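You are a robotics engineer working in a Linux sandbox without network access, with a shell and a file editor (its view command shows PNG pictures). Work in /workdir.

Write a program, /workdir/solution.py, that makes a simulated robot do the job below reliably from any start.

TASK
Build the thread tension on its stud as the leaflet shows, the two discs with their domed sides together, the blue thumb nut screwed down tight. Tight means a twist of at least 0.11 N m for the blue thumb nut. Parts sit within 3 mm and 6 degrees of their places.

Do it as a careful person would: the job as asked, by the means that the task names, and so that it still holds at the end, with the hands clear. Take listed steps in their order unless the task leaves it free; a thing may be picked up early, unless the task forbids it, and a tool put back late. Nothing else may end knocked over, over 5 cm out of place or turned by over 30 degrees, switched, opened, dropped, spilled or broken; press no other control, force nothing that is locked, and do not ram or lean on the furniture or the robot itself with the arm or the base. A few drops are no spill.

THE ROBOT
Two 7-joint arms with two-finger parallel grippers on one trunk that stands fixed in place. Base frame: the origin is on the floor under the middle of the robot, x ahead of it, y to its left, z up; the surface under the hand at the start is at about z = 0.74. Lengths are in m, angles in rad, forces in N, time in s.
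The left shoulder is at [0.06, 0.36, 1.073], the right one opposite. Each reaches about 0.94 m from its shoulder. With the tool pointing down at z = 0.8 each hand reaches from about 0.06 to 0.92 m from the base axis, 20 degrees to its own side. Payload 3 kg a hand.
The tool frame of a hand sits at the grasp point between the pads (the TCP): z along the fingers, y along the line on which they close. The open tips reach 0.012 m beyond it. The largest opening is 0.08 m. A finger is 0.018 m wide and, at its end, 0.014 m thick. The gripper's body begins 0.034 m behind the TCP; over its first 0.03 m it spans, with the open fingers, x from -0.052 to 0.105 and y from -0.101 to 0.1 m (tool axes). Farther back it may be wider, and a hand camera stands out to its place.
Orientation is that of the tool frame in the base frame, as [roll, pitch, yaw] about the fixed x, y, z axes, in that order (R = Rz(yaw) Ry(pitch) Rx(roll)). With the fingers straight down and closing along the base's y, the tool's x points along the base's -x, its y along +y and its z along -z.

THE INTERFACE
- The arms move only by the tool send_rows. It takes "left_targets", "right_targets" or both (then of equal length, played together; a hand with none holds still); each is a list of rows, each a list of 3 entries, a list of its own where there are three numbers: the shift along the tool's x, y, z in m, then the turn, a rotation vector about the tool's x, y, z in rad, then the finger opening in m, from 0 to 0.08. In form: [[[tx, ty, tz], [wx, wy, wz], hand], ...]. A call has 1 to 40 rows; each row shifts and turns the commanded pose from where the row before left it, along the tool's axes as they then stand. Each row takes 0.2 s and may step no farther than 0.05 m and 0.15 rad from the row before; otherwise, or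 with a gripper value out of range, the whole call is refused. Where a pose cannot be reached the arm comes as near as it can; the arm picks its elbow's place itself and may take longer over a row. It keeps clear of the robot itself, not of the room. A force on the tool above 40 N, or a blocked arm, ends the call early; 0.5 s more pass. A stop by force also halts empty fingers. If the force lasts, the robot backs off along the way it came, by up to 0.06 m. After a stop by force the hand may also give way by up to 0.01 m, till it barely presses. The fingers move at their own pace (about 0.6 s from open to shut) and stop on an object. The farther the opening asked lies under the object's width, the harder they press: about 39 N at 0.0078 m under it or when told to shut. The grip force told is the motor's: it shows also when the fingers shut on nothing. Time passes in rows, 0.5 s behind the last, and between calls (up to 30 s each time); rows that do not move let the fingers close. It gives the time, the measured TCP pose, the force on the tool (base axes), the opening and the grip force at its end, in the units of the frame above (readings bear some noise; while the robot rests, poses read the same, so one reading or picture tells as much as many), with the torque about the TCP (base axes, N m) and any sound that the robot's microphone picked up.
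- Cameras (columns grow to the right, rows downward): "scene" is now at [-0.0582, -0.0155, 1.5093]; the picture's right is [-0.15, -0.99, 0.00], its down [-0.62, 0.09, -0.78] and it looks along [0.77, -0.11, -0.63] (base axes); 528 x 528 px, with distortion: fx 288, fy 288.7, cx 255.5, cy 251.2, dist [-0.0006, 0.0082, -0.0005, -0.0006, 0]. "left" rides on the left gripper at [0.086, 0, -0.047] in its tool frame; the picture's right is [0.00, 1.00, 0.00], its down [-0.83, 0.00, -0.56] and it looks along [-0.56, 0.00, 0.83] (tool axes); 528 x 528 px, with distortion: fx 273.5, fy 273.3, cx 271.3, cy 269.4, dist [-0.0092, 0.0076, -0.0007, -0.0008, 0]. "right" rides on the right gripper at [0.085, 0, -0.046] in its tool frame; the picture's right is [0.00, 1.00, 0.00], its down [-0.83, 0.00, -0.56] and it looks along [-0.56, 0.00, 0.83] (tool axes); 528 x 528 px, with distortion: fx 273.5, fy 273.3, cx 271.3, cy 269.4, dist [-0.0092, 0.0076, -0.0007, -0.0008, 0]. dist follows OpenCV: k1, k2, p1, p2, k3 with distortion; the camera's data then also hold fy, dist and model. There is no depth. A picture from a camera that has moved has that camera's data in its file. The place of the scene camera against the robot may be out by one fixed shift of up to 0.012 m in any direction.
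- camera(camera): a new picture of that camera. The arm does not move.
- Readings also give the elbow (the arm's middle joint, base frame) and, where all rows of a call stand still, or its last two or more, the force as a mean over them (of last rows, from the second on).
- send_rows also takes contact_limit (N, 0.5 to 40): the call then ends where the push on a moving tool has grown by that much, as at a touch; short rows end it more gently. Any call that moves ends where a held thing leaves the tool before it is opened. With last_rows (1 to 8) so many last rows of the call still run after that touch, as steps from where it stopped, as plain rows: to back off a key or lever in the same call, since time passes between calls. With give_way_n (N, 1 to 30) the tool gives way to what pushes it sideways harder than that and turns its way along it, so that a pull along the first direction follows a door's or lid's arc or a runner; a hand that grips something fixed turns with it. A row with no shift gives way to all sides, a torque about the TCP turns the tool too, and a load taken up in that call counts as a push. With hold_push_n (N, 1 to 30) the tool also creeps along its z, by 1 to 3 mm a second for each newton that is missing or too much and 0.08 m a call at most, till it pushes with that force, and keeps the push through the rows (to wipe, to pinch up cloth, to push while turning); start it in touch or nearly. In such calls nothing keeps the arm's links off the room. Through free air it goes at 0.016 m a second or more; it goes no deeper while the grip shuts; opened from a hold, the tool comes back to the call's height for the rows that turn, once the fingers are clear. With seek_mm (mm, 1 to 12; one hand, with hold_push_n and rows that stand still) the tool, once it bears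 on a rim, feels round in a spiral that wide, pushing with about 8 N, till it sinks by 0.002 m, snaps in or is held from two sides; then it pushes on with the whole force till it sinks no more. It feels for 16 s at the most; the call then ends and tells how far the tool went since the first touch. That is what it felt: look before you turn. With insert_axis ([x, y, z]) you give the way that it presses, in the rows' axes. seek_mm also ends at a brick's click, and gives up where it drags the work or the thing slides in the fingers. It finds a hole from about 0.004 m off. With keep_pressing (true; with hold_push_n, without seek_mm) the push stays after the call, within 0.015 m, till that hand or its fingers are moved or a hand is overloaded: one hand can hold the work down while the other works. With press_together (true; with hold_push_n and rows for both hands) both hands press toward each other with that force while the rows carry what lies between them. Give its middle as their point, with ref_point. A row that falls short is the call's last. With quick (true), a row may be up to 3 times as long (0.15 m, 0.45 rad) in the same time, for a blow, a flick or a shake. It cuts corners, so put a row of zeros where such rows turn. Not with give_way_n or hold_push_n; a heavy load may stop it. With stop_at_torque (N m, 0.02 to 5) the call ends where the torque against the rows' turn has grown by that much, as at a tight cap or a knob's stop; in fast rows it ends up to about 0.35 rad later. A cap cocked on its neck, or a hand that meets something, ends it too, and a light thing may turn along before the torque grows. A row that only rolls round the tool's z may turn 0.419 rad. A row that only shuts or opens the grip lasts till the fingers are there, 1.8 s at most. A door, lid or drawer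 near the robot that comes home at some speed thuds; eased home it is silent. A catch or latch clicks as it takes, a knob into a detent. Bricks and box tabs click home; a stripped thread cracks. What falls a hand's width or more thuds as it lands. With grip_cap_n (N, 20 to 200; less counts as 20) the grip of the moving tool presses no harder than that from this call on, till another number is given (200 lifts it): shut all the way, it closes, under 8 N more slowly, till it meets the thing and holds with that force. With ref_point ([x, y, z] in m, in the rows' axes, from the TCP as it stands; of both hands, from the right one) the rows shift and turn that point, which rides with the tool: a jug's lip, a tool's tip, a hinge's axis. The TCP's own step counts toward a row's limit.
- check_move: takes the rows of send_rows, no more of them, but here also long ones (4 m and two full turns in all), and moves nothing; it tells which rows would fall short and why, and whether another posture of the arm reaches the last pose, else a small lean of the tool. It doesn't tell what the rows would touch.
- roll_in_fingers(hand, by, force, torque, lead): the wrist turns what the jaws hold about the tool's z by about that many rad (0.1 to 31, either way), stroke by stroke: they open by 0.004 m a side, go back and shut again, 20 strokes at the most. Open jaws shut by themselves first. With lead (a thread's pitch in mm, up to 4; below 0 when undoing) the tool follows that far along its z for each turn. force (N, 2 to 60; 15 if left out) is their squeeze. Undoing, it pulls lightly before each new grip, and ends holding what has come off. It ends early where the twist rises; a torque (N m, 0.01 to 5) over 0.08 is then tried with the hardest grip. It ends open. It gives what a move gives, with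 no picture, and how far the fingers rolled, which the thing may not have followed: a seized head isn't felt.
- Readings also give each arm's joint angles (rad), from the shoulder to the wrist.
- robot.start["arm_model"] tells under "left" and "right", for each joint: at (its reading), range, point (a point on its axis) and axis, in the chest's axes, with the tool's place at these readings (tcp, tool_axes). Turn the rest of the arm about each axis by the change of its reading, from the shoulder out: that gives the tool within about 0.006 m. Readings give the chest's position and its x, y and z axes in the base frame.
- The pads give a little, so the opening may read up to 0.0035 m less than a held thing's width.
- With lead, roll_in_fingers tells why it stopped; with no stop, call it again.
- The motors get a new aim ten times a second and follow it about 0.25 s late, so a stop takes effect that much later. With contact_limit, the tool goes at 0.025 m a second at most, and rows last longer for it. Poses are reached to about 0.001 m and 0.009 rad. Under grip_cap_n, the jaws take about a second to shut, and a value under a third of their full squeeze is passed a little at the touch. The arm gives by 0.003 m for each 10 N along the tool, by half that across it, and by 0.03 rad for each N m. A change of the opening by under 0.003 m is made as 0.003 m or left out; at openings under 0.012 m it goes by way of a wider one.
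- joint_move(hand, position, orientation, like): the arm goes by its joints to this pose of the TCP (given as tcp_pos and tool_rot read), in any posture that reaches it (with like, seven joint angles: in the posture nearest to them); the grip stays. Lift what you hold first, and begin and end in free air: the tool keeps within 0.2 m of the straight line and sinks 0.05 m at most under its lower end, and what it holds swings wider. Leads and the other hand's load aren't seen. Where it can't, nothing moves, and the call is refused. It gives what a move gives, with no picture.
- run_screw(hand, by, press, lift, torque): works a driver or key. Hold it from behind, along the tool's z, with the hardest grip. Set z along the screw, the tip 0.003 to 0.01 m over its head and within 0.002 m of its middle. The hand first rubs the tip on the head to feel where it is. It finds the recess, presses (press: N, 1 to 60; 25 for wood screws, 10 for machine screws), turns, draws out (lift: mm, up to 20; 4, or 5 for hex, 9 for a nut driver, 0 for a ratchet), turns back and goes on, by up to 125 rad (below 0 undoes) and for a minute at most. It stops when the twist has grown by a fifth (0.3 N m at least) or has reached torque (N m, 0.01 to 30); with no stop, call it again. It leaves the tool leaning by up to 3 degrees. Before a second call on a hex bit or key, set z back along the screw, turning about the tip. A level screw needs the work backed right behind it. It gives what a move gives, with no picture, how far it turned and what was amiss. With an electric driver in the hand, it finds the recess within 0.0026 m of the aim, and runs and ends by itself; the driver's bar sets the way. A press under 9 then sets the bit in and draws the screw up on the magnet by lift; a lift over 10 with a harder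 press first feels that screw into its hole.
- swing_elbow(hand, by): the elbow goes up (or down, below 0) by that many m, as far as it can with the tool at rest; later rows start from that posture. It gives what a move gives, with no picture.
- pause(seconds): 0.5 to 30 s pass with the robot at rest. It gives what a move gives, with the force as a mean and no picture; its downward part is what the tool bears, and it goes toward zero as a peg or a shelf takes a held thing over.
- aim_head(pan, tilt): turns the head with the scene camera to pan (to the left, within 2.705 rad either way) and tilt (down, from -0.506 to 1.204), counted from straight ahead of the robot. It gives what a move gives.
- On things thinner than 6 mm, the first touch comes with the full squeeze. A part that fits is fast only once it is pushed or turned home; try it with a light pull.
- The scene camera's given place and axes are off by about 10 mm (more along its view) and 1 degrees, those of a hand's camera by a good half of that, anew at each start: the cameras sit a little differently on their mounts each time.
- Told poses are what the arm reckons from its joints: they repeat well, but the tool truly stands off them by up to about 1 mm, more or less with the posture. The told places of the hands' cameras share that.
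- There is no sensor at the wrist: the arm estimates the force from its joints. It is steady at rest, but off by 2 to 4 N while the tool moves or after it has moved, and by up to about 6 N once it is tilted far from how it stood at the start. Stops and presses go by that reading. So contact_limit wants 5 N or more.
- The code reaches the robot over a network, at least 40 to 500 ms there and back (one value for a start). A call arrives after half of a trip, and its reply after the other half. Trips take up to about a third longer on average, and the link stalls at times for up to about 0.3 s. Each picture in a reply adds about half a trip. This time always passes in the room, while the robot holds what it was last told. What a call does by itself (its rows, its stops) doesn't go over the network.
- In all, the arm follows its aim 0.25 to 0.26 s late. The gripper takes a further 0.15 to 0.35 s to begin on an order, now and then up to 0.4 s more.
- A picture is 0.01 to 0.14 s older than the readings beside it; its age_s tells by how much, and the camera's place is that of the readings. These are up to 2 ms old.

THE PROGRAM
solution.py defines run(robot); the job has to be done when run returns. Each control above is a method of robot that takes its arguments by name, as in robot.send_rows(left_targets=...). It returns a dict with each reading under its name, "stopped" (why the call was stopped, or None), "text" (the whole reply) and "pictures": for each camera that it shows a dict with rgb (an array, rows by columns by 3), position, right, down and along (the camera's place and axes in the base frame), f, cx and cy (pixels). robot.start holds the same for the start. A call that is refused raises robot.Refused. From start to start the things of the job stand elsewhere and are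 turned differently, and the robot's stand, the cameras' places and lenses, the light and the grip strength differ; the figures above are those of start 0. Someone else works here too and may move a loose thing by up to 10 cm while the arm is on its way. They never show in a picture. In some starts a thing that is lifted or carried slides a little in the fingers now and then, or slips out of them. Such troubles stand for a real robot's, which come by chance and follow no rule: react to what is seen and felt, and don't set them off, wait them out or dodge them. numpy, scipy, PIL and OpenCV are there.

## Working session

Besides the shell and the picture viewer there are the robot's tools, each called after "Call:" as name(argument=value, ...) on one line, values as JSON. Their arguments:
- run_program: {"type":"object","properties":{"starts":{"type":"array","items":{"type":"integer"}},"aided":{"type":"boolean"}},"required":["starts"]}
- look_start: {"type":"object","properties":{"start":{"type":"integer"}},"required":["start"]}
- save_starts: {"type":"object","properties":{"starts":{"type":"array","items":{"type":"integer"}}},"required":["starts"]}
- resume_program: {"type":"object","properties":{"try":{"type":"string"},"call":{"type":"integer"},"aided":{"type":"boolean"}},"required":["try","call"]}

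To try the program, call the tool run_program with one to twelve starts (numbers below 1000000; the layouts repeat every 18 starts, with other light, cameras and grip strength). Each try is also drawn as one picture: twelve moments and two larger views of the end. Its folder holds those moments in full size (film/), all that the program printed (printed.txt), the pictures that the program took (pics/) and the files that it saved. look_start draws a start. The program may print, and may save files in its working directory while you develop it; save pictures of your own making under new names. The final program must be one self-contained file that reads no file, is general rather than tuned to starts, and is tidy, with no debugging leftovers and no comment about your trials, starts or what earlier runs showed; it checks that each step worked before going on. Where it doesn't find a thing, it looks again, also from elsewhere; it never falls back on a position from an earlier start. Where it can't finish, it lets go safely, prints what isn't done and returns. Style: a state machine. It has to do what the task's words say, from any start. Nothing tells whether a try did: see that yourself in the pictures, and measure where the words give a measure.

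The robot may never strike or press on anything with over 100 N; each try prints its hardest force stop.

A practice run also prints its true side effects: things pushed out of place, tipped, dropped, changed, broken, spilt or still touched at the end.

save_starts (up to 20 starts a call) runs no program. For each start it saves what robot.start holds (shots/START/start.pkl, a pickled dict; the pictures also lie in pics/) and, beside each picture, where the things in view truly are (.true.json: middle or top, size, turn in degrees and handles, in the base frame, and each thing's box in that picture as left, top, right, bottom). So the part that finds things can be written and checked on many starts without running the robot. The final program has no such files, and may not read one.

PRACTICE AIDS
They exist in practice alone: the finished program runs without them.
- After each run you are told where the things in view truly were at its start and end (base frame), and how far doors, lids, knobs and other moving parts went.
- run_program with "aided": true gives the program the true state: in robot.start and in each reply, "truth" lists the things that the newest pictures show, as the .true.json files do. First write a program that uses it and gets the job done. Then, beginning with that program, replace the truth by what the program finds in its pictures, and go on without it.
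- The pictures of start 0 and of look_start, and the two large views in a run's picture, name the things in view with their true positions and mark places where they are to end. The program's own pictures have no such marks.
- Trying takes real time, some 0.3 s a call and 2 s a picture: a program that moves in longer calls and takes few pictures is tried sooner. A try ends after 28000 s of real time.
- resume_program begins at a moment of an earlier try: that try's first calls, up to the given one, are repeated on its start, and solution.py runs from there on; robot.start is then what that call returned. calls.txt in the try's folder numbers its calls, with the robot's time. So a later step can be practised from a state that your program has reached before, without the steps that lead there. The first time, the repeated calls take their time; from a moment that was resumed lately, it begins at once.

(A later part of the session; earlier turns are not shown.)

View /tmp/m.png

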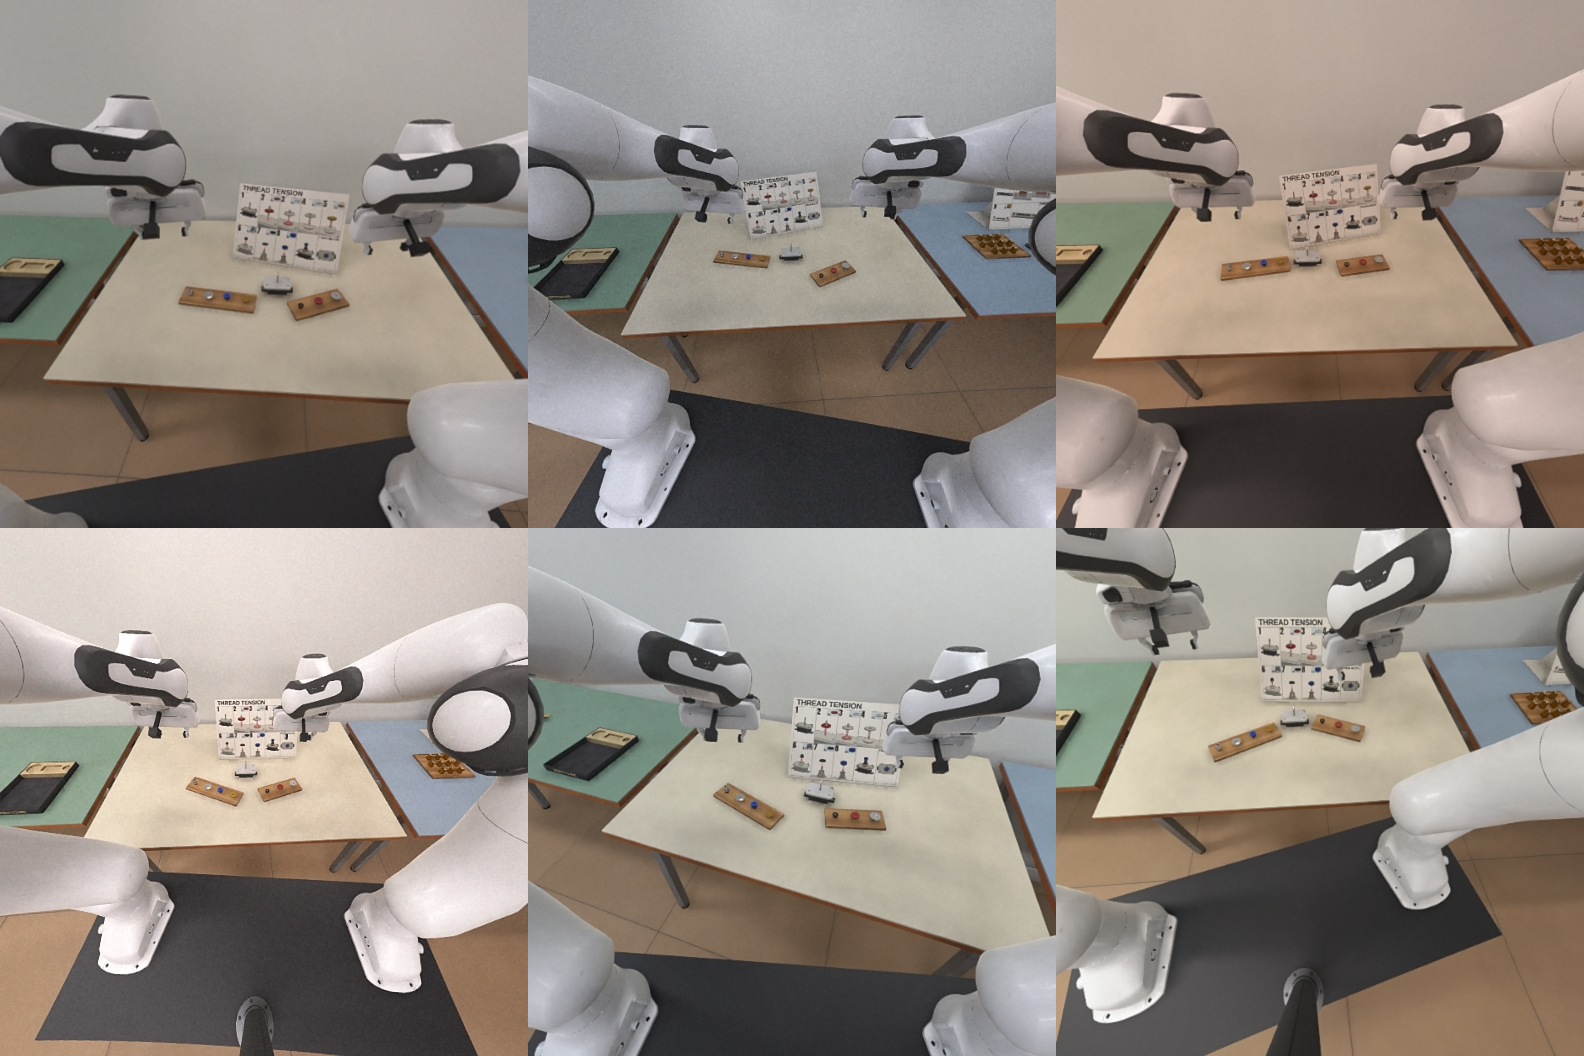

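View /tmp/l.png

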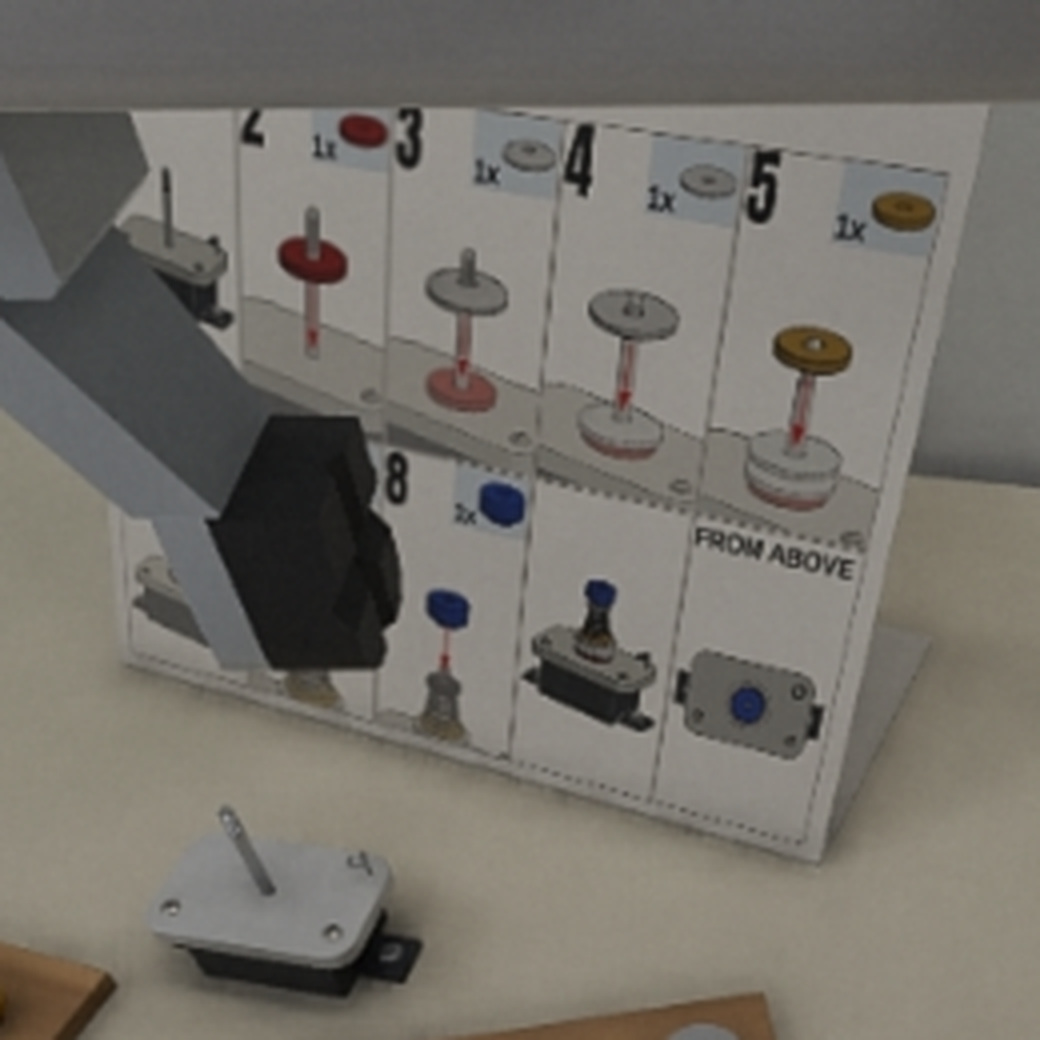

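```bash
mkdir -p /workdir/dev; cd /workdir; cat > dev/lib.py <<'EOF'
import numpy as np, cv2, pickle
from scipy.spatial.transform import Rotation as Rot

def rot_of(rpy): return Rot.from_euler('xyz', rpy).as_matrix()
DOWN = np.diag([-1., 1., -1.])
def tool(yaw=0., pitch=0., roll=0.):
    """pitch>0: fingers lean forward (away from the camera side)"""
    return Rot.from_euler('z', yaw).as_matrix() @ Rot.from_euler('y', -pitch).as_matrix() @ Rot.from_euler('x', roll).as_matrix() @ DOWN

class Arm:
    def __init__(s, robot, name, st):
        s.robot, s.name, s.st = robot, name, st
        s.p = np.array(robot.start[name+'_tcp_pos']); s.R = rot_of(robot.start[name+'_tool_rot']); s.w = 0.08
    def rows(s, p, R, w, step=0.03, ang=0.12, n=1):
        rv = Rot.from_matrix(s.R.T @ R).as_rotvec()
        n = max(n, int(np.ceil(np.linalg.norm(p-s.p)/step)), int(np.ceil(np.linalg.norm(rv)/ang)))
        out=[]; Rc=s.R
        for i in range(n):
            out.append([list(map(float,Rc.T@((p-s.p)/n))), list(map(float,rv/n)), float(w)])
            Rc = Rc@Rot.from_rotvec(rv/n).as_matrix()
        return out
    def go(s, p=None, R=None, w=None, step=0.03, ang=0.12, n=1, **kw):
        p = s.p if p is None else np.array(p,float); R = s.R if R is None else R; w = s.w if w is None else w
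        rows = s.rows(p,R,w,step,ang,n)
        for i in range(0,len(rows),40):
            r = s.robot.send_rows(**{s.name+'_targets': rows[i:i+40]}, **kw)
            if r['stopped']: break
        s.w=w
        s.p,s.R = p,R
        if r['stopped']:
            print('STOP',r['stopped'])
            s.p=np.array(r[s.name+'_tcp_pos']); s.R=rot_of(r[s.name+'_tool_rot'])
        s.last=r
        return r
EOF
cat > dev/e1.py <<'EOF'
def run(robot):
    L=Arm(robot,'left',None); R=Arm(robot,'right',None)
    T={ (t['name'],t['tilt']):np.array(t['centre']) for t in robot.start['truth']} if isinstance(robot.start['truth'],list) else print(robot.start['truth'])
    print(T)
    log=[]
    def shot(A,tag):
        r=robot.camera(camera=A.name); log.append((tag,r)); print(tag, A.p.round(4), r[A.name+'_tcp_pos'], r[A.name+'_tool_rot'], list(r['pictures']))
        return r
    r=R.go([0.55,-0.22,0.95],tool(0,0.6)); print(r['text']); print(r.keys(), list(r.get('pictures',{})))
    shot(R,'leaflet')
    R.go([0.68,-0.24,0.99],tool(0,0.6));shot(R,'leaflet2')
    R.go([0.68,-0.24,0.90],tool(0,0.6));shot(R,'leaflet3')
    R.go([0.67,-0.17,0.90],tool(0,0.0));shot(R,'stud')
    R.go([0.67,-0.17,0.87],tool(0,0.0));shot(R,'stud')
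    R.go([0.58,-0.24,0.87],tool(0,0.0))
    for k in [('black stop washer',0),('red felt washer',0),('tension disc',180)]:
        R.go(T[k]+[0,0,0.035],tool(0.2,0)); shot(R,k[0])
    R.go(T[k]+[-0.03,0,0.045],tool(0.2,0.6)); shot(R,k[0])
    R.go([0.45,-0.39,1.0],tool(0,0))
    L.go([0.6,0.05,0.9],tool(0,0))
    for k in [('brass release washer',0),('blue thumb nut',0),('tension disc',0),('cone spring',0)]:
        L.go(T[k]+[0,0,0.035],tool(-0.3,0)); shot(L,k[0])
        L.go(T[k]+[-0.03,0,0.045],tool(-0.3,0.6)); shot(L,k[0])
    L.go([0.6,0.05,0.9],tool(0,0))
    pickle.dump(log,open('log.pkl','wb'))
EOF
cat dev/lib.py dev/e1.py > solution.py
```

```text
(no output)
```

Call:
run_program(starts=[0], aided=true)

```text
start 0: the program crashed; ended at 4 s after 2 calls; force stops 0; side effects: none; picture: runs/002_start0/film.png
truly, at the start (base frame, m): red felt washer middle [0.577, -0.3, 0.764], turned -79.0 degrees; tension disc middle [0.658, 0.07, 0.764], turned -107.0 degrees; tension disc middle [0.589, -0.365, 0.764], turned -79.0 degrees; brass release washer middle [0.618, -0.056, 0.764], turned -107.0 degrees; cone spring middle [0.677, 0.133, 0.771], turned -107.0 degrees; black stop washer middle [0.565, -0.235, 0.764], turned -79.0 degrees; blue thumb nut middle [0.638, 0.007, 0.768], turned -107.0 degrees; short peg board middle [0.577, -0.3, 0.753], turned -79.0 degrees; long peg board middle [0.648, 0.038, 0.753], turned -107.0 degrees
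truly, at the end (base frame, m): red felt washer middle [0.577, -0.3, 0.764], turned -79.0 degrees; tension disc middle [0.658, 0.07, 0.764], turned -107.0 degrees; tension disc middle [0.589, -0.365, 0.764], turned -79.0 degrees; brass release washer middle [0.618, -0.056, 0.764], turned -107.0 degrees; cone spring middle [0.677, 0.133, 0.771], turned -107.0 degrees; black stop washer middle [0.565, -0.235, 0.764], turned -79.0 degrees; blue thumb nut middle [0.638, 0.007, 0.768], turned -107.0 degrees; short peg board middle [0.577, -0.3, 0.753], turned -79.0 degrees; long peg board middle [0.648, 0.038, 0.753], turned -107.0 degrees; leaflet middle [0.883, -0.258, 0.873], turned -112.0 degrees
{('red felt washer', 0): array([ 0.577, -0.3  ,  0.764]), ('tension disc', 0): array([0.658, 0.07 , 0.764]), ('tension disc', 180): array([ 0.589, -0.365,  0.764]), ('brass release washer', 0): array([ 0.618, -0.056,  0.764]), ('cone spring', 0): array([0.677, 0.133, 0.771]), ('black stop washer', 0): array([ 0.565, -0.235,  0.764]), ('blue thumb nut', 0): array([0.638, 0.007, 0.768]), ('short peg board', 0): array([ 0.577, -0.3  ,  0.753]), ('long peg board', 0): array([0.648, 0.038, 0.753])}
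time: 2.7
left_tcp_pos: [0.527, 0.1337, 1.1188]
left_tool_rot: [-3.141, 0.0, 3.142]
left_force: [-2.0, 0.5, -0.5]
left_torque: [-0.08, -0.21, -0.04]
left_width: 0.08
left_gripper_force: 0.1
left_joint angles: [0.361, -0.119, 0.086, 2.08, 0.01, 1.178, 0.443]
left_elbow: [0.099, 0.338, 1.396]
right_tcp_pos: [0.5496, -0.2198, 0.95]
right_tool_rot: [-3.133, 0.601, -3.14]
right_force: [-0.1, -1.3, 1.4]
right_torque: [0.03, 0.19, -0.13]
right_width: 0.08
right_gripper_force: 0.1
right_joint angles: [-0.826, 0.026, 0.974, 2.517, -1.442, 0.108, 1.548]
right_elbow: [0.1468, -0.3536, 1.3879]
right joints allow a turn about the tool's z of: [0.524, -5.061]
chest position: [-0.0001, 0.0002, 1.073]
chest axes: [[1.0, 0.0, 0.0002], [0.0, 1.0, -0.0001], [-0.0002, 0.0001, 1.0]]
head pan, tilt: [-0.147, 0.675]
dict_keys(['stopped', 'text', 'time', 'left_tcp_pos', 'left_tool_rot', 'left_force', 'left_torque', 'left_width', 'left_gripper_force', 'left_joint angles', 'left_elbow', 'right_tcp_pos', 'right_tool_rot', 'right_force', 'right_torque', 'right_width', 'right_gripper_force', 'right_joint angles', 'right_elbow', "right joints allow a turn about the tool's z of", 'chest position', 'chest axes', 'head pan, tilt', 'truth', 'pictures']) []
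Traceback (most recent call last):
  File "solution.py", line 44, in run
    shot(R,'leaflet')
    ~~~~^^^^^^^^^^^^^
  File "solution.py", line 41, in shot
    r=robot.camera(camera=A.name); log.append((tag,r)); print(tag, A.p.round(4), r[A.name+'_tcp_pos'], r[A.name+'_tool_rot'], list(r['pictures']))
                                                                                 ~^^^^^^^^^^^^^^^^^^^
KeyError: 'right_tcp_pos'
```

```bash
cd /workdir; sed -i "s/r=robot.camera(camera=A.name); log.append((tag,r)); print.*/r=robot.camera(camera=A.name); log.append((tag,r,A.last)); print(tag, A.p.round(4), A.last[A.name+'_tcp_pos'], A.last[A.name+'_tool_rot'], r.keys(), r['text'])/" dev/e1.py; cat dev/lib.py dev/e1.py > solution.py
```

```text
(no output)
```

Call:
run_program(starts=[0], aided=true)

```text
start 0: the program ran to its end; ended at 57 s after 38 calls; force stops 0; side effects: none; picture: runs/003_start0/film.png
truly, at the start (base frame, m): red felt washer middle [0.577, -0.3, 0.764], turned -79.0 degrees; tension disc middle [0.658, 0.07, 0.764], turned -107.0 degrees; tension disc middle [0.589, -0.365, 0.764], turned -79.0 degrees; brass release washer middle [0.618, -0.056, 0.764], turned -107.0 degrees; cone spring middle [0.677, 0.133, 0.771], turned -107.0 degrees; black stop washer middle [0.565, -0.235, 0.764], turned -79.0 degrees; blue thumb nut middle [0.638, 0.007, 0.768], turned -107.0 degrees; short peg board middle [0.577, -0.3, 0.753], turned -79.0 degrees; long peg board middle [0.648, 0.038, 0.753], turned -107.0 degrees
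truly, at the end (base frame, m): red felt washer middle [0.577, -0.3, 0.764], turned -79.0 degrees; tension disc middle [0.658, 0.07, 0.764], turned -107.0 degrees; tension disc middle [0.589, -0.365, 0.764], turned -79.0 degrees; brass release washer middle [0.618, -0.056, 0.764], turned -107.0 degrees; cone spring middle [0.677, 0.133, 0.771], turned -107.0 degrees; black stop washer middle [0.565, -0.235, 0.764], turned -79.0 degrees; blue thumb nut middle [0.638, 0.007, 0.768], turned -107.0 degrees; long peg board middle [0.648, 0.038, 0.753], turned -107.0 degrees; short peg board middle [0.577, -0.3, 0.753], turned -79.0 degrees; leaflet middle [0.883, -0.258, 0.873], turned -112.0 degrees
.5496, -0.2198, 0.95] [-3.133, 0.601, -3.14] dict_keys(['stopped', 'text', 'taken', 'truth', 'pictures']) taken
leaflet2 [ 0.68 -0.24  0.99] [0.6802, -0.2401, 0.9895] [-3.135, 0.595, -3.14] dict_keys(['stopped', 'text', 'taken', 'truth', 'pictures']) taken
leaflet3 [ 0.68 -0.24  0.9 ] [0.6807, -0.2398, 0.9008] [-3.135, 0.6, -3.14] dict_keys(['stopped', 'text', 'taken', 'truth', 'pictures']) taken
stud [ 0.67 -0.17  0.9 ] [0.6701, -0.1704, 0.8994] [3.14, -0.002, 3.142] dict_keys(['stopped', 'text', 'taken', 'truth', 'pictures']) taken
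stud [ 0.67 -0.17  0.87] [0.6705, -0.1697, 0.8691] [3.14, 0.002, -3.142] dict_keys(['stopped', 'text', 'taken', 'truth', 'pictures']) taken
black stop washer [ 0.565 -0.235  0.799] [0.5653, -0.2352, 0.7987] [3.142, -0.002, -2.943] dict_keys(['stopped', 'text', 'taken', 'truth', 'pictures']) taken
red felt washer [ 0.577 -0.3    0.799] [0.5779, -0.3008, 0.7991] [3.14, -0.002, -2.943] dict_keys(['stopped', 'text', 'taken', 'truth', 'pictures']) taken
tension disc [ 0.589 -0.365  0.799] [0.5894, -0.3649, 0.7993] [3.14, -0.002, -2.943] dict_keys(['stopped', 'text', 'taken', 'truth', 'pictures']) taken
tension disc [ 0.559 -0.365  0.809] [0.5593, -0.3651, 0.8092] [-3.138, 0.602, -2.944] dict_keys(['stopped', 'text', 'taken', 'truth', 'pictures']) taken
brass release washer [ 0.618 -0.056  0.799] [0.6179, -0.056, 0.7996] [3.138, 0.0, 2.843] dict_keys(['stopped', 'text', 'taken', 'truth', 'pictures']) taken
brass release washer [ 0.588 -0.056  0.809] [0.5878, -0.0567, 0.8092] [-3.135, 0.599, 2.84] dict_keys(['stopped', 'text', 'taken', 'truth', 'pictures']) taken
blue thumb nut [0.638 0.007 0.803] [0.6385, 0.007, 0.8031] [-3.136, -0.002, 2.836] dict_keys(['stopped', 'text', 'taken', 'truth', 'pictures']) taken
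blue thumb nut [0.608 0.007 0.813] [0.6087, 0.0084, 0.8124] [-3.142, 0.602, 2.838] dict_keys(['stopped', 'text', 'taken', 'truth', 'pictures']) taken
tension disc [0.658 0.07  0.799] [0.6576, 0.0703, 0.7983] [-3.141, 0.0, 2.843] dict_keys(['stopped', 'text', 'taken', 'truth', 'pictures']) taken
tension disc [0.628 0.07  0.809] [0.6278, 0.0696, 0.8088] [-3.134, 0.599, 2.842] dict_keys(['stopped', 'text', 'taken', 'truth', 'pictures']) taken
cone spring [0.677 0.133 0.806] [0.677, 0.1328, 0.8059] [-3.141, -0.003, 2.838] dict_keys(['stopped', 'text', 'taken', 'truth', 'pictures']) taken
cone spring [0.647 0.133 0.816] [0.6465, 0.1329, 0.8165] [-3.14, 0.604, 2.842] dict_keys(['stopped', 'text', 'taken', 'truth', 'pictures']) taken
```

```bash
cd /workdir; ls runs/003_start0 runs/003_start0/pics; head -20 runs/003_start0/calls.txt; cat > dev/mont.py <<'EOF'
import sys
from PIL import Image, ImageDraw
def mont(files,out='/tmp/m.png',cols=3,crop=None,scale=1,rot=True):
    ims=[]
    for f in files:
        im=Image.open(f).convert('RGB') if isinstance(f,str) else Image.fromarray(f)
        if crop: im=im.crop(crop)
        if rot: im=im.rotate(180)
        im=im.resize((int(im.width*scale),int(im.height*scale)),Image.BICUBIC)
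        if isinstance(f,str): ImageDraw.Draw(im).text((3,3),f.split('/')[-1],fill=(255,255,0))
        ims.append(im)
    w,h=ims[0].size; rows=(len(ims)+cols-1)//cols
    M=Image.new('RGB',(w*cols,h*rows))
    for i,im in enumerate(ims): M.paste(im,((i%cols)*w,(i//cols)*h))
    M.save(out)
EOF
cd dev; python3 -c "
from mont import *; import glob
f=sorted(glob.glob('../runs/003_start0/pics/*.png')); print(f)
f=[x for x in f if '000_' not in x]
mont(f[:2],'/tmp/a.png',2,scale=1.7)
"
```

```text
runs/003_start0:
calls.txt
film
film.png
log.pkl
pics
printed.txt
solution.py

runs/003_start0/pics:
000_left.json
000_left.png
000_right.json
000_right.png
000_scene.json
000_scene.png
002_right.json
002_right.png
005_right.json
005_right.png
007_right.json
007_right.png
009_right.json
009_right.png
012_right.json
012_right.png
016_right.json
016_right.png
018_right.json
018_right.png
020_right.json
020_right.png
023_right.json
023_right.png
028_left.json
028_left.png
031_left.json
031_left.png
034_left.json
034_left.png
036_left.json
036_left.png
039_left.json
039_left.png
041_left.json
041_left.png
044_left.json
044_left.png
046_left.json
046_left.png
1 2.7 s send_rows
2 3.2 s camera
3 5.5 s send_rows
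4 6.0 s camera
5 7.7 s send_rows
6 8.2 s camera
7 10.5 s send_rows
8 10.9 s camera
9 12.4 s send_rows
10 13.0 s camera
11 15.0 s send_rows
12 16.6 s send_rows
13 17.1 s camera
14 18.9 s send_rows
15 19.4 s camera
16 21.1 s send_rows
17 21.6 s camera
18 23.9 s send_rows
19 24.4 s camera
20 28.5 s send_rows
['../runs/003_start0/pics/000_left.png', '../runs/003_start0/pics/000_right.png', '../runs/003_start0/pics/000_scene.png', '../runs/003_start0/pics/002_right.png', '../runs/003_start0/pics/005_right.png', '../runs/003_start0/pics/007_right.png', '../runs/003_start0/pics/009_right.png', '../runs/003_start0/pics/012_right.png', '../runs/003_start0/pics/016_right.png', '../runs/003_start0/pics/018_right.png', '../runs/003_start0/pics/020_right.png', '../runs/003_start0/pics/023_right.png', '../runs/003_start0/pics/028_left.png', '../runs/003_start0/pics/031_left.png', '../runs/003_start0/pics/034_left.png', '../runs/003_start0/pics/036_left.png', '../runs/003_start0/pics/039_left.png', '../runs/003_start0/pics/041_left.png', '../runs/003_start0/pics/044_left.png', '../runs/003_start0/pics/046_left.png']
```

View /tmp/a.png

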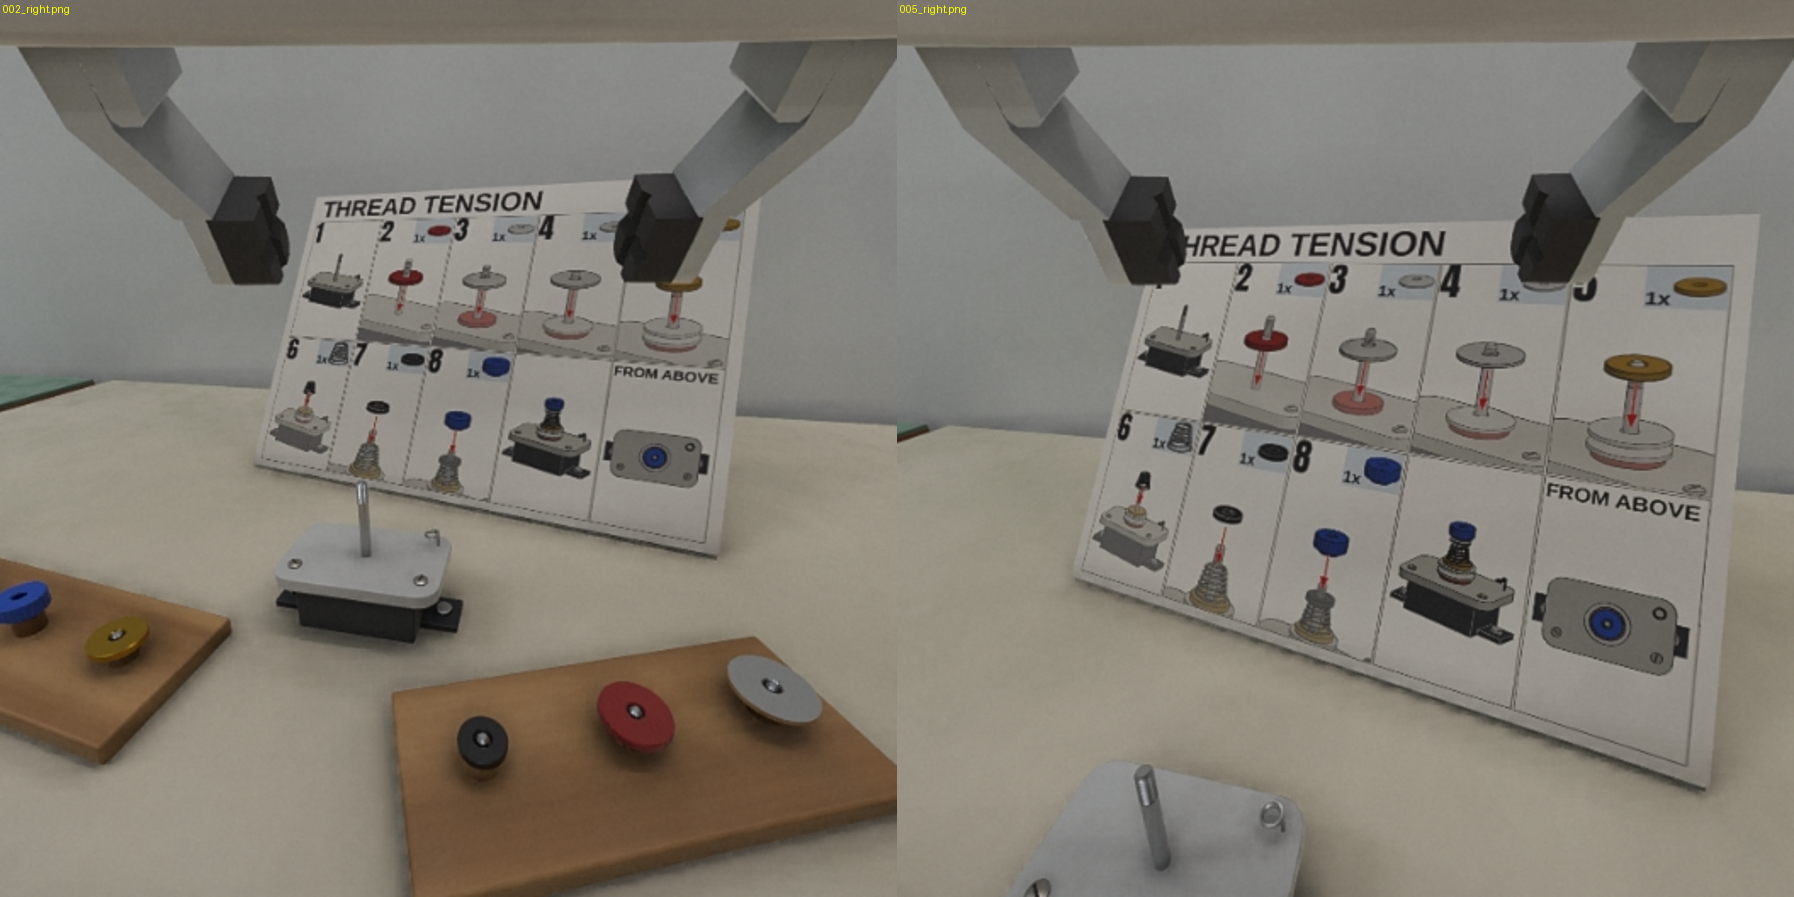

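```bash
cd /workdir/dev; python3 -c "
from mont import *; import glob
f=sorted(glob.glob('../runs/003_start0/pics/*.png'))
f=[x for x in f if '000_' not in x]
mont(f[2:8],'/tmp/a.png',3,scale=1)
mont(f[5:],'/tmp/b.png',4,crop=(171,200,371,400),scale=2)
"
```

```text
(no output)
```

View /tmp/a.png

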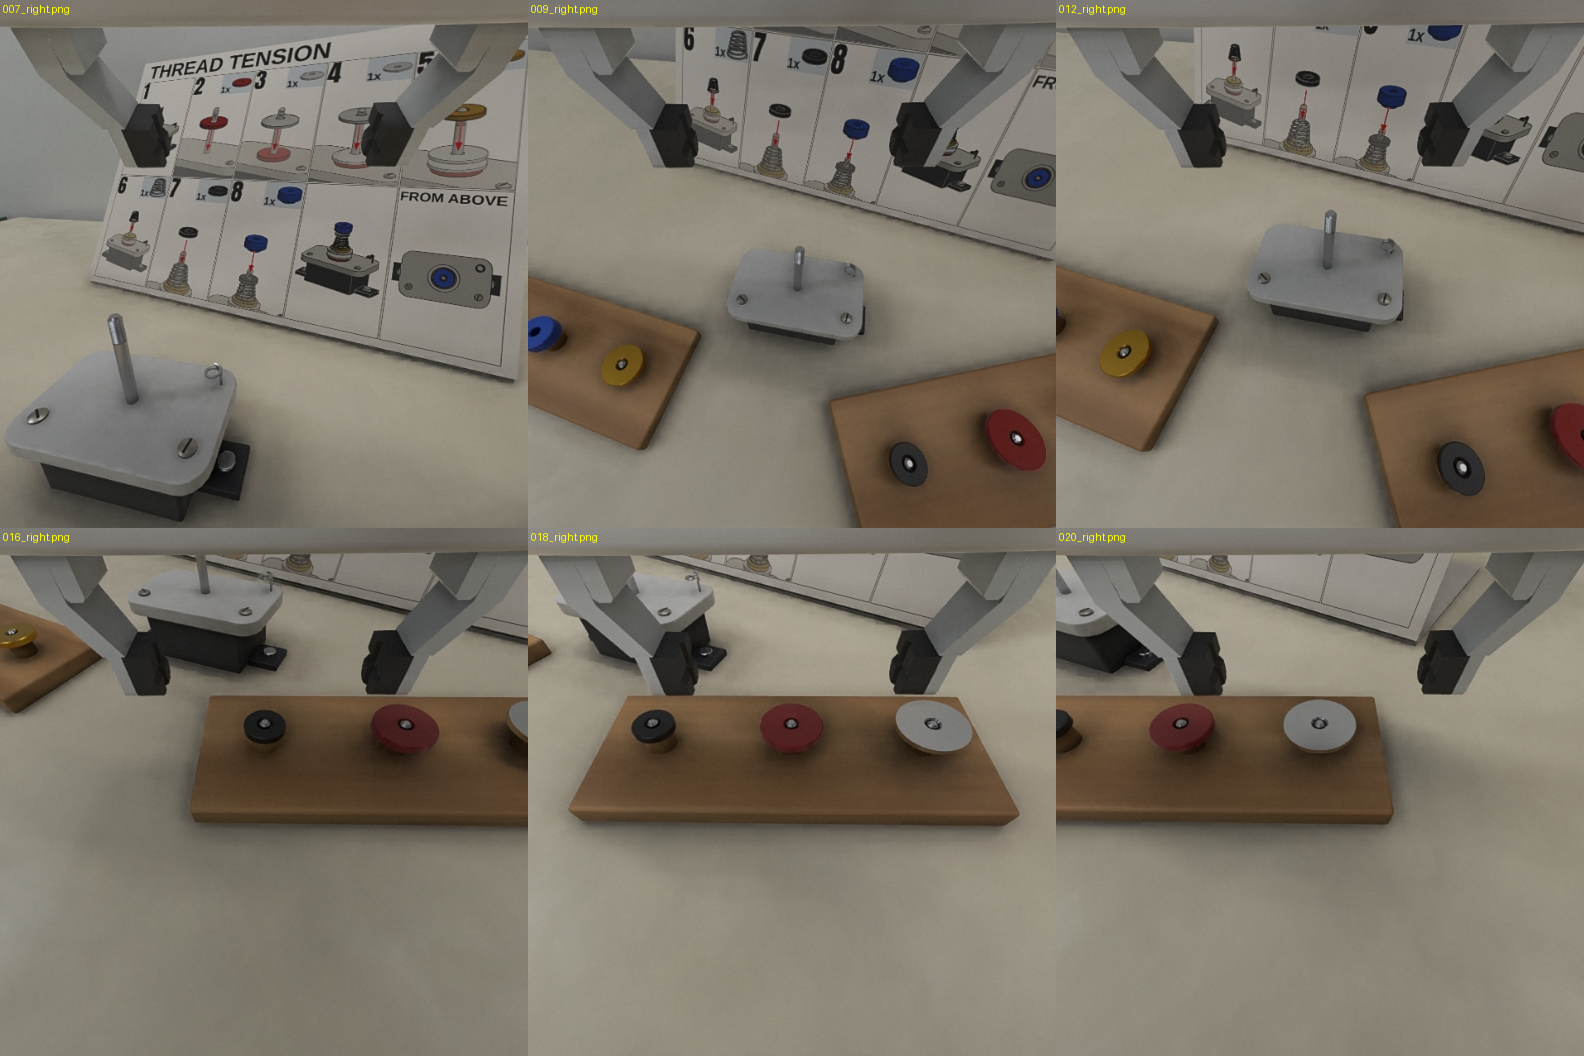

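View /tmp/b.png

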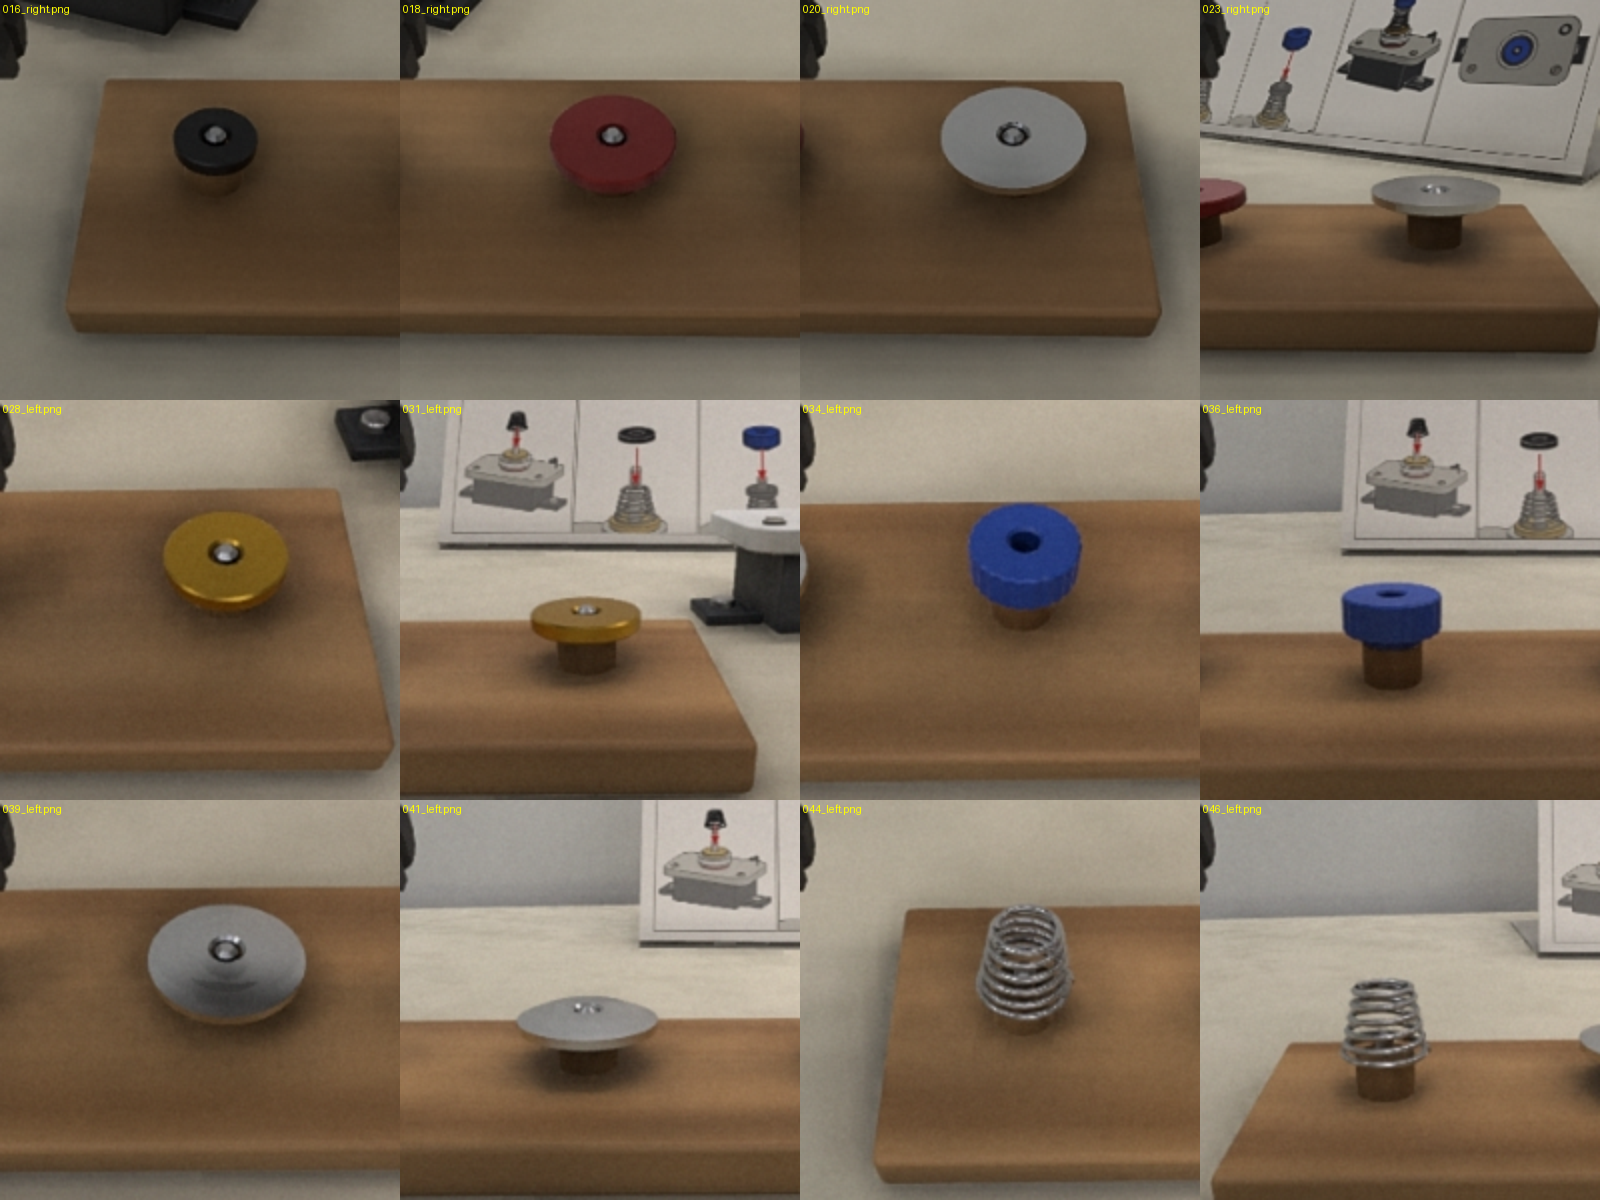

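View /tmp/a.png

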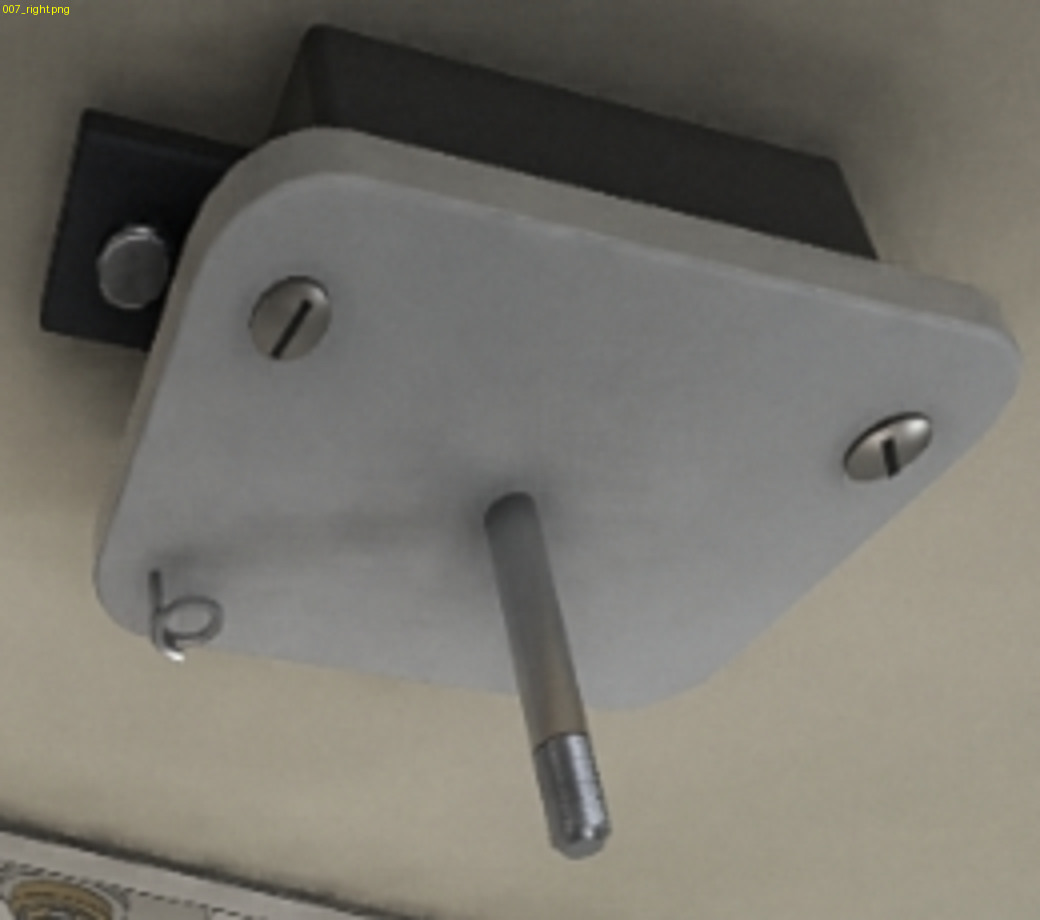

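View /tmp/b.png

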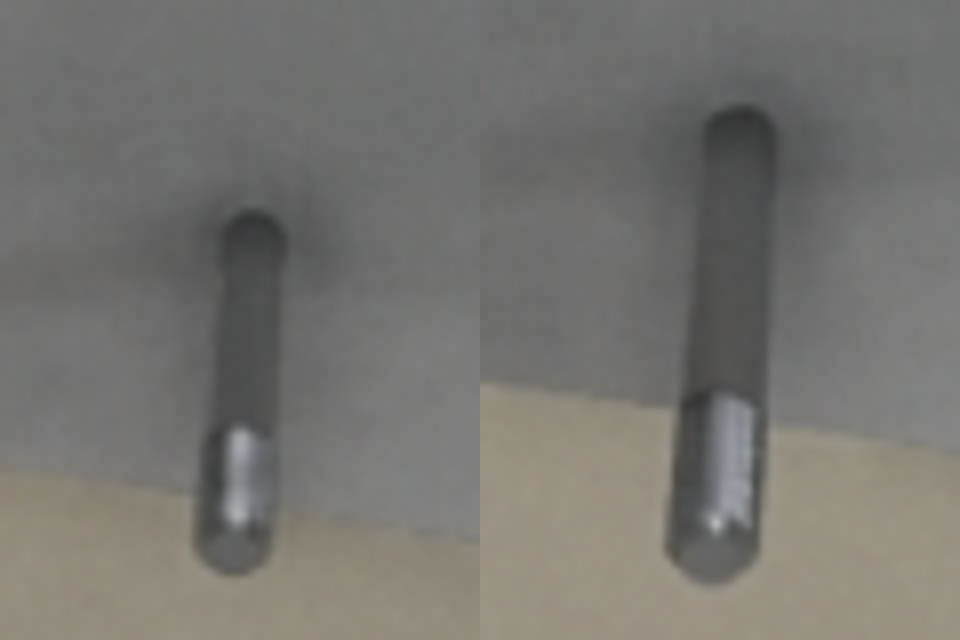

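```bash
cd /workdir/dev; cat > cam.py <<'EOF'
import numpy as np, cv2, json
from scipy.spatial.transform import Rotation as Rot
from PIL import Image
def load(path):
    d=json.load(open(path.replace('.png','.json'))); d['rgb']=np.array(Image.open(path).convert('RGB')); return d
class View:
    def __init__(s,pic,fix=np.zeros(6)):
        s.pic=pic; s.rgb=pic['rgb']
        M=np.array([pic['right'],pic['down'],pic['along']],float).T
        u,_,vt=np.linalg.svd(M); s.R0=u@vt; s.p0=np.array(pic['position'],float)
        s.K=np.array([[pic['f'],0,pic['cx']],[0,pic.get('fy',pic['f']),pic['cy']],[0,0,1]]); s.d=np.array(pic['dist'],float)
        s.set(fix)
    def set(s,fix):
        s.p=s.p0+s.R0@fix[:3]; s.R=s.R0@Rot.from_rotvec(fix[3:]).as_matrix(); return s
    def px(s,P):
        c=(np.asarray(P,float)-s.p)@s.R; x=c[...,0]/c[...,2]; y=c[...,1]/c[...,2]; r=x*x+y*y
        k1,k2,p1,p2,k3=s.d; g=1+r*(k1+r*(k2+r*k3))
        return np.stack([s.K[0,0]*(x*g+2*p1*x*y+p2*(r+2*x*x))+s.K[0,2], s.K[1,1]*(y*g+p1*(r+2*y*y)+2*p2*x*y)+s.K[1,2]],-1)
    def ray(s,uv):
        n=cv2.undistortPoints(np.array(uv,float).reshape(-1,1,2),s.K,s.d).reshape(-1,2)
        v=np.c_[n,np.ones(len(n))]@s.R.T; v/=np.linalg.norm(v,axis=1)[:,None]; return v.reshape(np.shape(uv)[:-1]+(3,))
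    def onz(s,uv,z):
        v=s.ray(uv); return s.p+v*((z-s.p[2])/v[...,2])[...,None]
    def ortho(s,c,half,res,z):
        g=np.arange(-half,half,res); X,Y=np.meshgrid(c[0]-g,c[1]-g,indexing='ij')
        uv=s.px(np.stack([X,Y,np.full_like(X,z)],-1)).astype(np.float32)
        return cv2.remap(s.rgb,uv[...,0],uv[...,1],cv2.INTER_CUBIC)
EOF
python3 -c "
from cam import *
from scipy.optimize import least_squares
P='../runs/003_start0/pics/'
V={n:View(load(P+n+'_right.png')) for n in ['002','005','007','009','012','016','018','020']}
def r180(x,y): return (527-x,527-y)
obs=[]
# pins (known)
pins={'k':[.565,-.235,.7665],'r':[.577,-.3,.7665],'d':[.589,-.365,.7665],'b':[.618,-.056,.7665]}
def crop2(x,y): return (370.5-x/2+0.25,399.5-y/2+.25)
obs+=[('016','k',crop2(215,133)),('018','r',crop2(212,133)),('020','d',crop2(213,133))]
obs+=[('009','k',r180(908-528,463)),('009','r',r180(1017-528,438)),('009','b',r180(622-528,364)),('012','k',r180(1463-1056,467)),('012','b',r180(1124-1056,352)),('018','k',r180(653-528,723-528)),('018','d',r180(934-528,723-528)),('016','r',r180(405,724-528))]
obs+=[('002','k',r180(483/1.7,739/1.7)),('002','r',r180(636/1.7,712/1.7)),('002','d',r180(773/1.7,685/1.7)),('002','b',r180(116/1.7,635/1.7))]
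c7=lambda x,y:(268+x/4-.375,y/4-.375)
obs+=[('007','tip',c7(580,843)),('007','foot',c7(510,515)),('007','s1',c7(290,318)),('007','s2',c7(888,447)),('007','loop',c7(155,572))]
obs+=[('009','tip',(227+232/8-.44,210+552/8-.44)),('012','tip',(224+232/8-.44,245+560/8-.44)),('009','foot',(227+254/8-.44,210+238/8-.44)),('012','foot',(224+262/8-.44,245+135/8-.44))]
obs+=[('009','s1',r180(846-528,318)),('009','s2',r180(741-528,299)),('012','s1',r180(1384-1056,299)),('012','s2',r180(1264-1056,278)),('016','s1',r180(245,611-528)),('016','s2',r180(144,592-528)),('002','tip',r180(362/1.7,483/1.7)),('002','s1',r180(420/1.7,580/1.7)),('002','s2',r180(295/1.7,563/1.7))]
free=['tip','foot','s1','s2']
def res(x):
    pts=dict(pins); pts.update({n:x[6+3*i:9+3*i] for i,n in enumerate(free)})
    return np.concatenate([V[v].set(x[:6]).px(pts[n])-uv for v,n,uv in obs if n in pts])
x=least_squares(res,np.r_[np.zeros(6),[.7,-.16,.8]*4]).x
np.set_printoptions(precision=4,suppress=True)
print(x[:6]); print(x[6:].reshape(-1,3)); print(res(x).round(1))
np.save('fix0.npy',x[:6])
ims=[V[v].set(x[:6]).ortho(x[9:11],0.075,0.0003,x[11]) for v in ['007','009','012']]
Image.fromarray(np.hstack(ims)).save('/tmp/a.png')
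"
```

```text
[ 0.0029 -0.0039 -0.0166 -0.0054  0.0079  0.0049]
[[ 0.6696 -0.1753  0.8255]
 [ 0.6689 -0.1751  0.7781]
 [ 0.6445 -0.2082  0.779 ]
 [ 0.6592 -0.1357  0.7791]]
[-0.3 -0.7 -0.8 -0.9 -0.5 -1.7 -1.6 -0.2 -0.8  0.3  1.1 -0.   0.5 -0.2
  1.1  0.6  1.5  0.7  0.8 -0.3 -1.1  0.9  0.2  1.1 -0.1  1.3 -0.2 -0.3
  0.3  0.5 -0.5  0.5  0.  -0.   0.2  0.6  0.1  0.8  0.  -0.3  0.3 -0.7
 -0.1 -0.   0.1  0.1 -0.5 -0.5 -1.1 -0.4 -0.1 -0.   0.2 -0.1  0.4 -0.5
  0.6 -0.6  0.3  0.5 -0.2  0.   0.3 -0.1]
```

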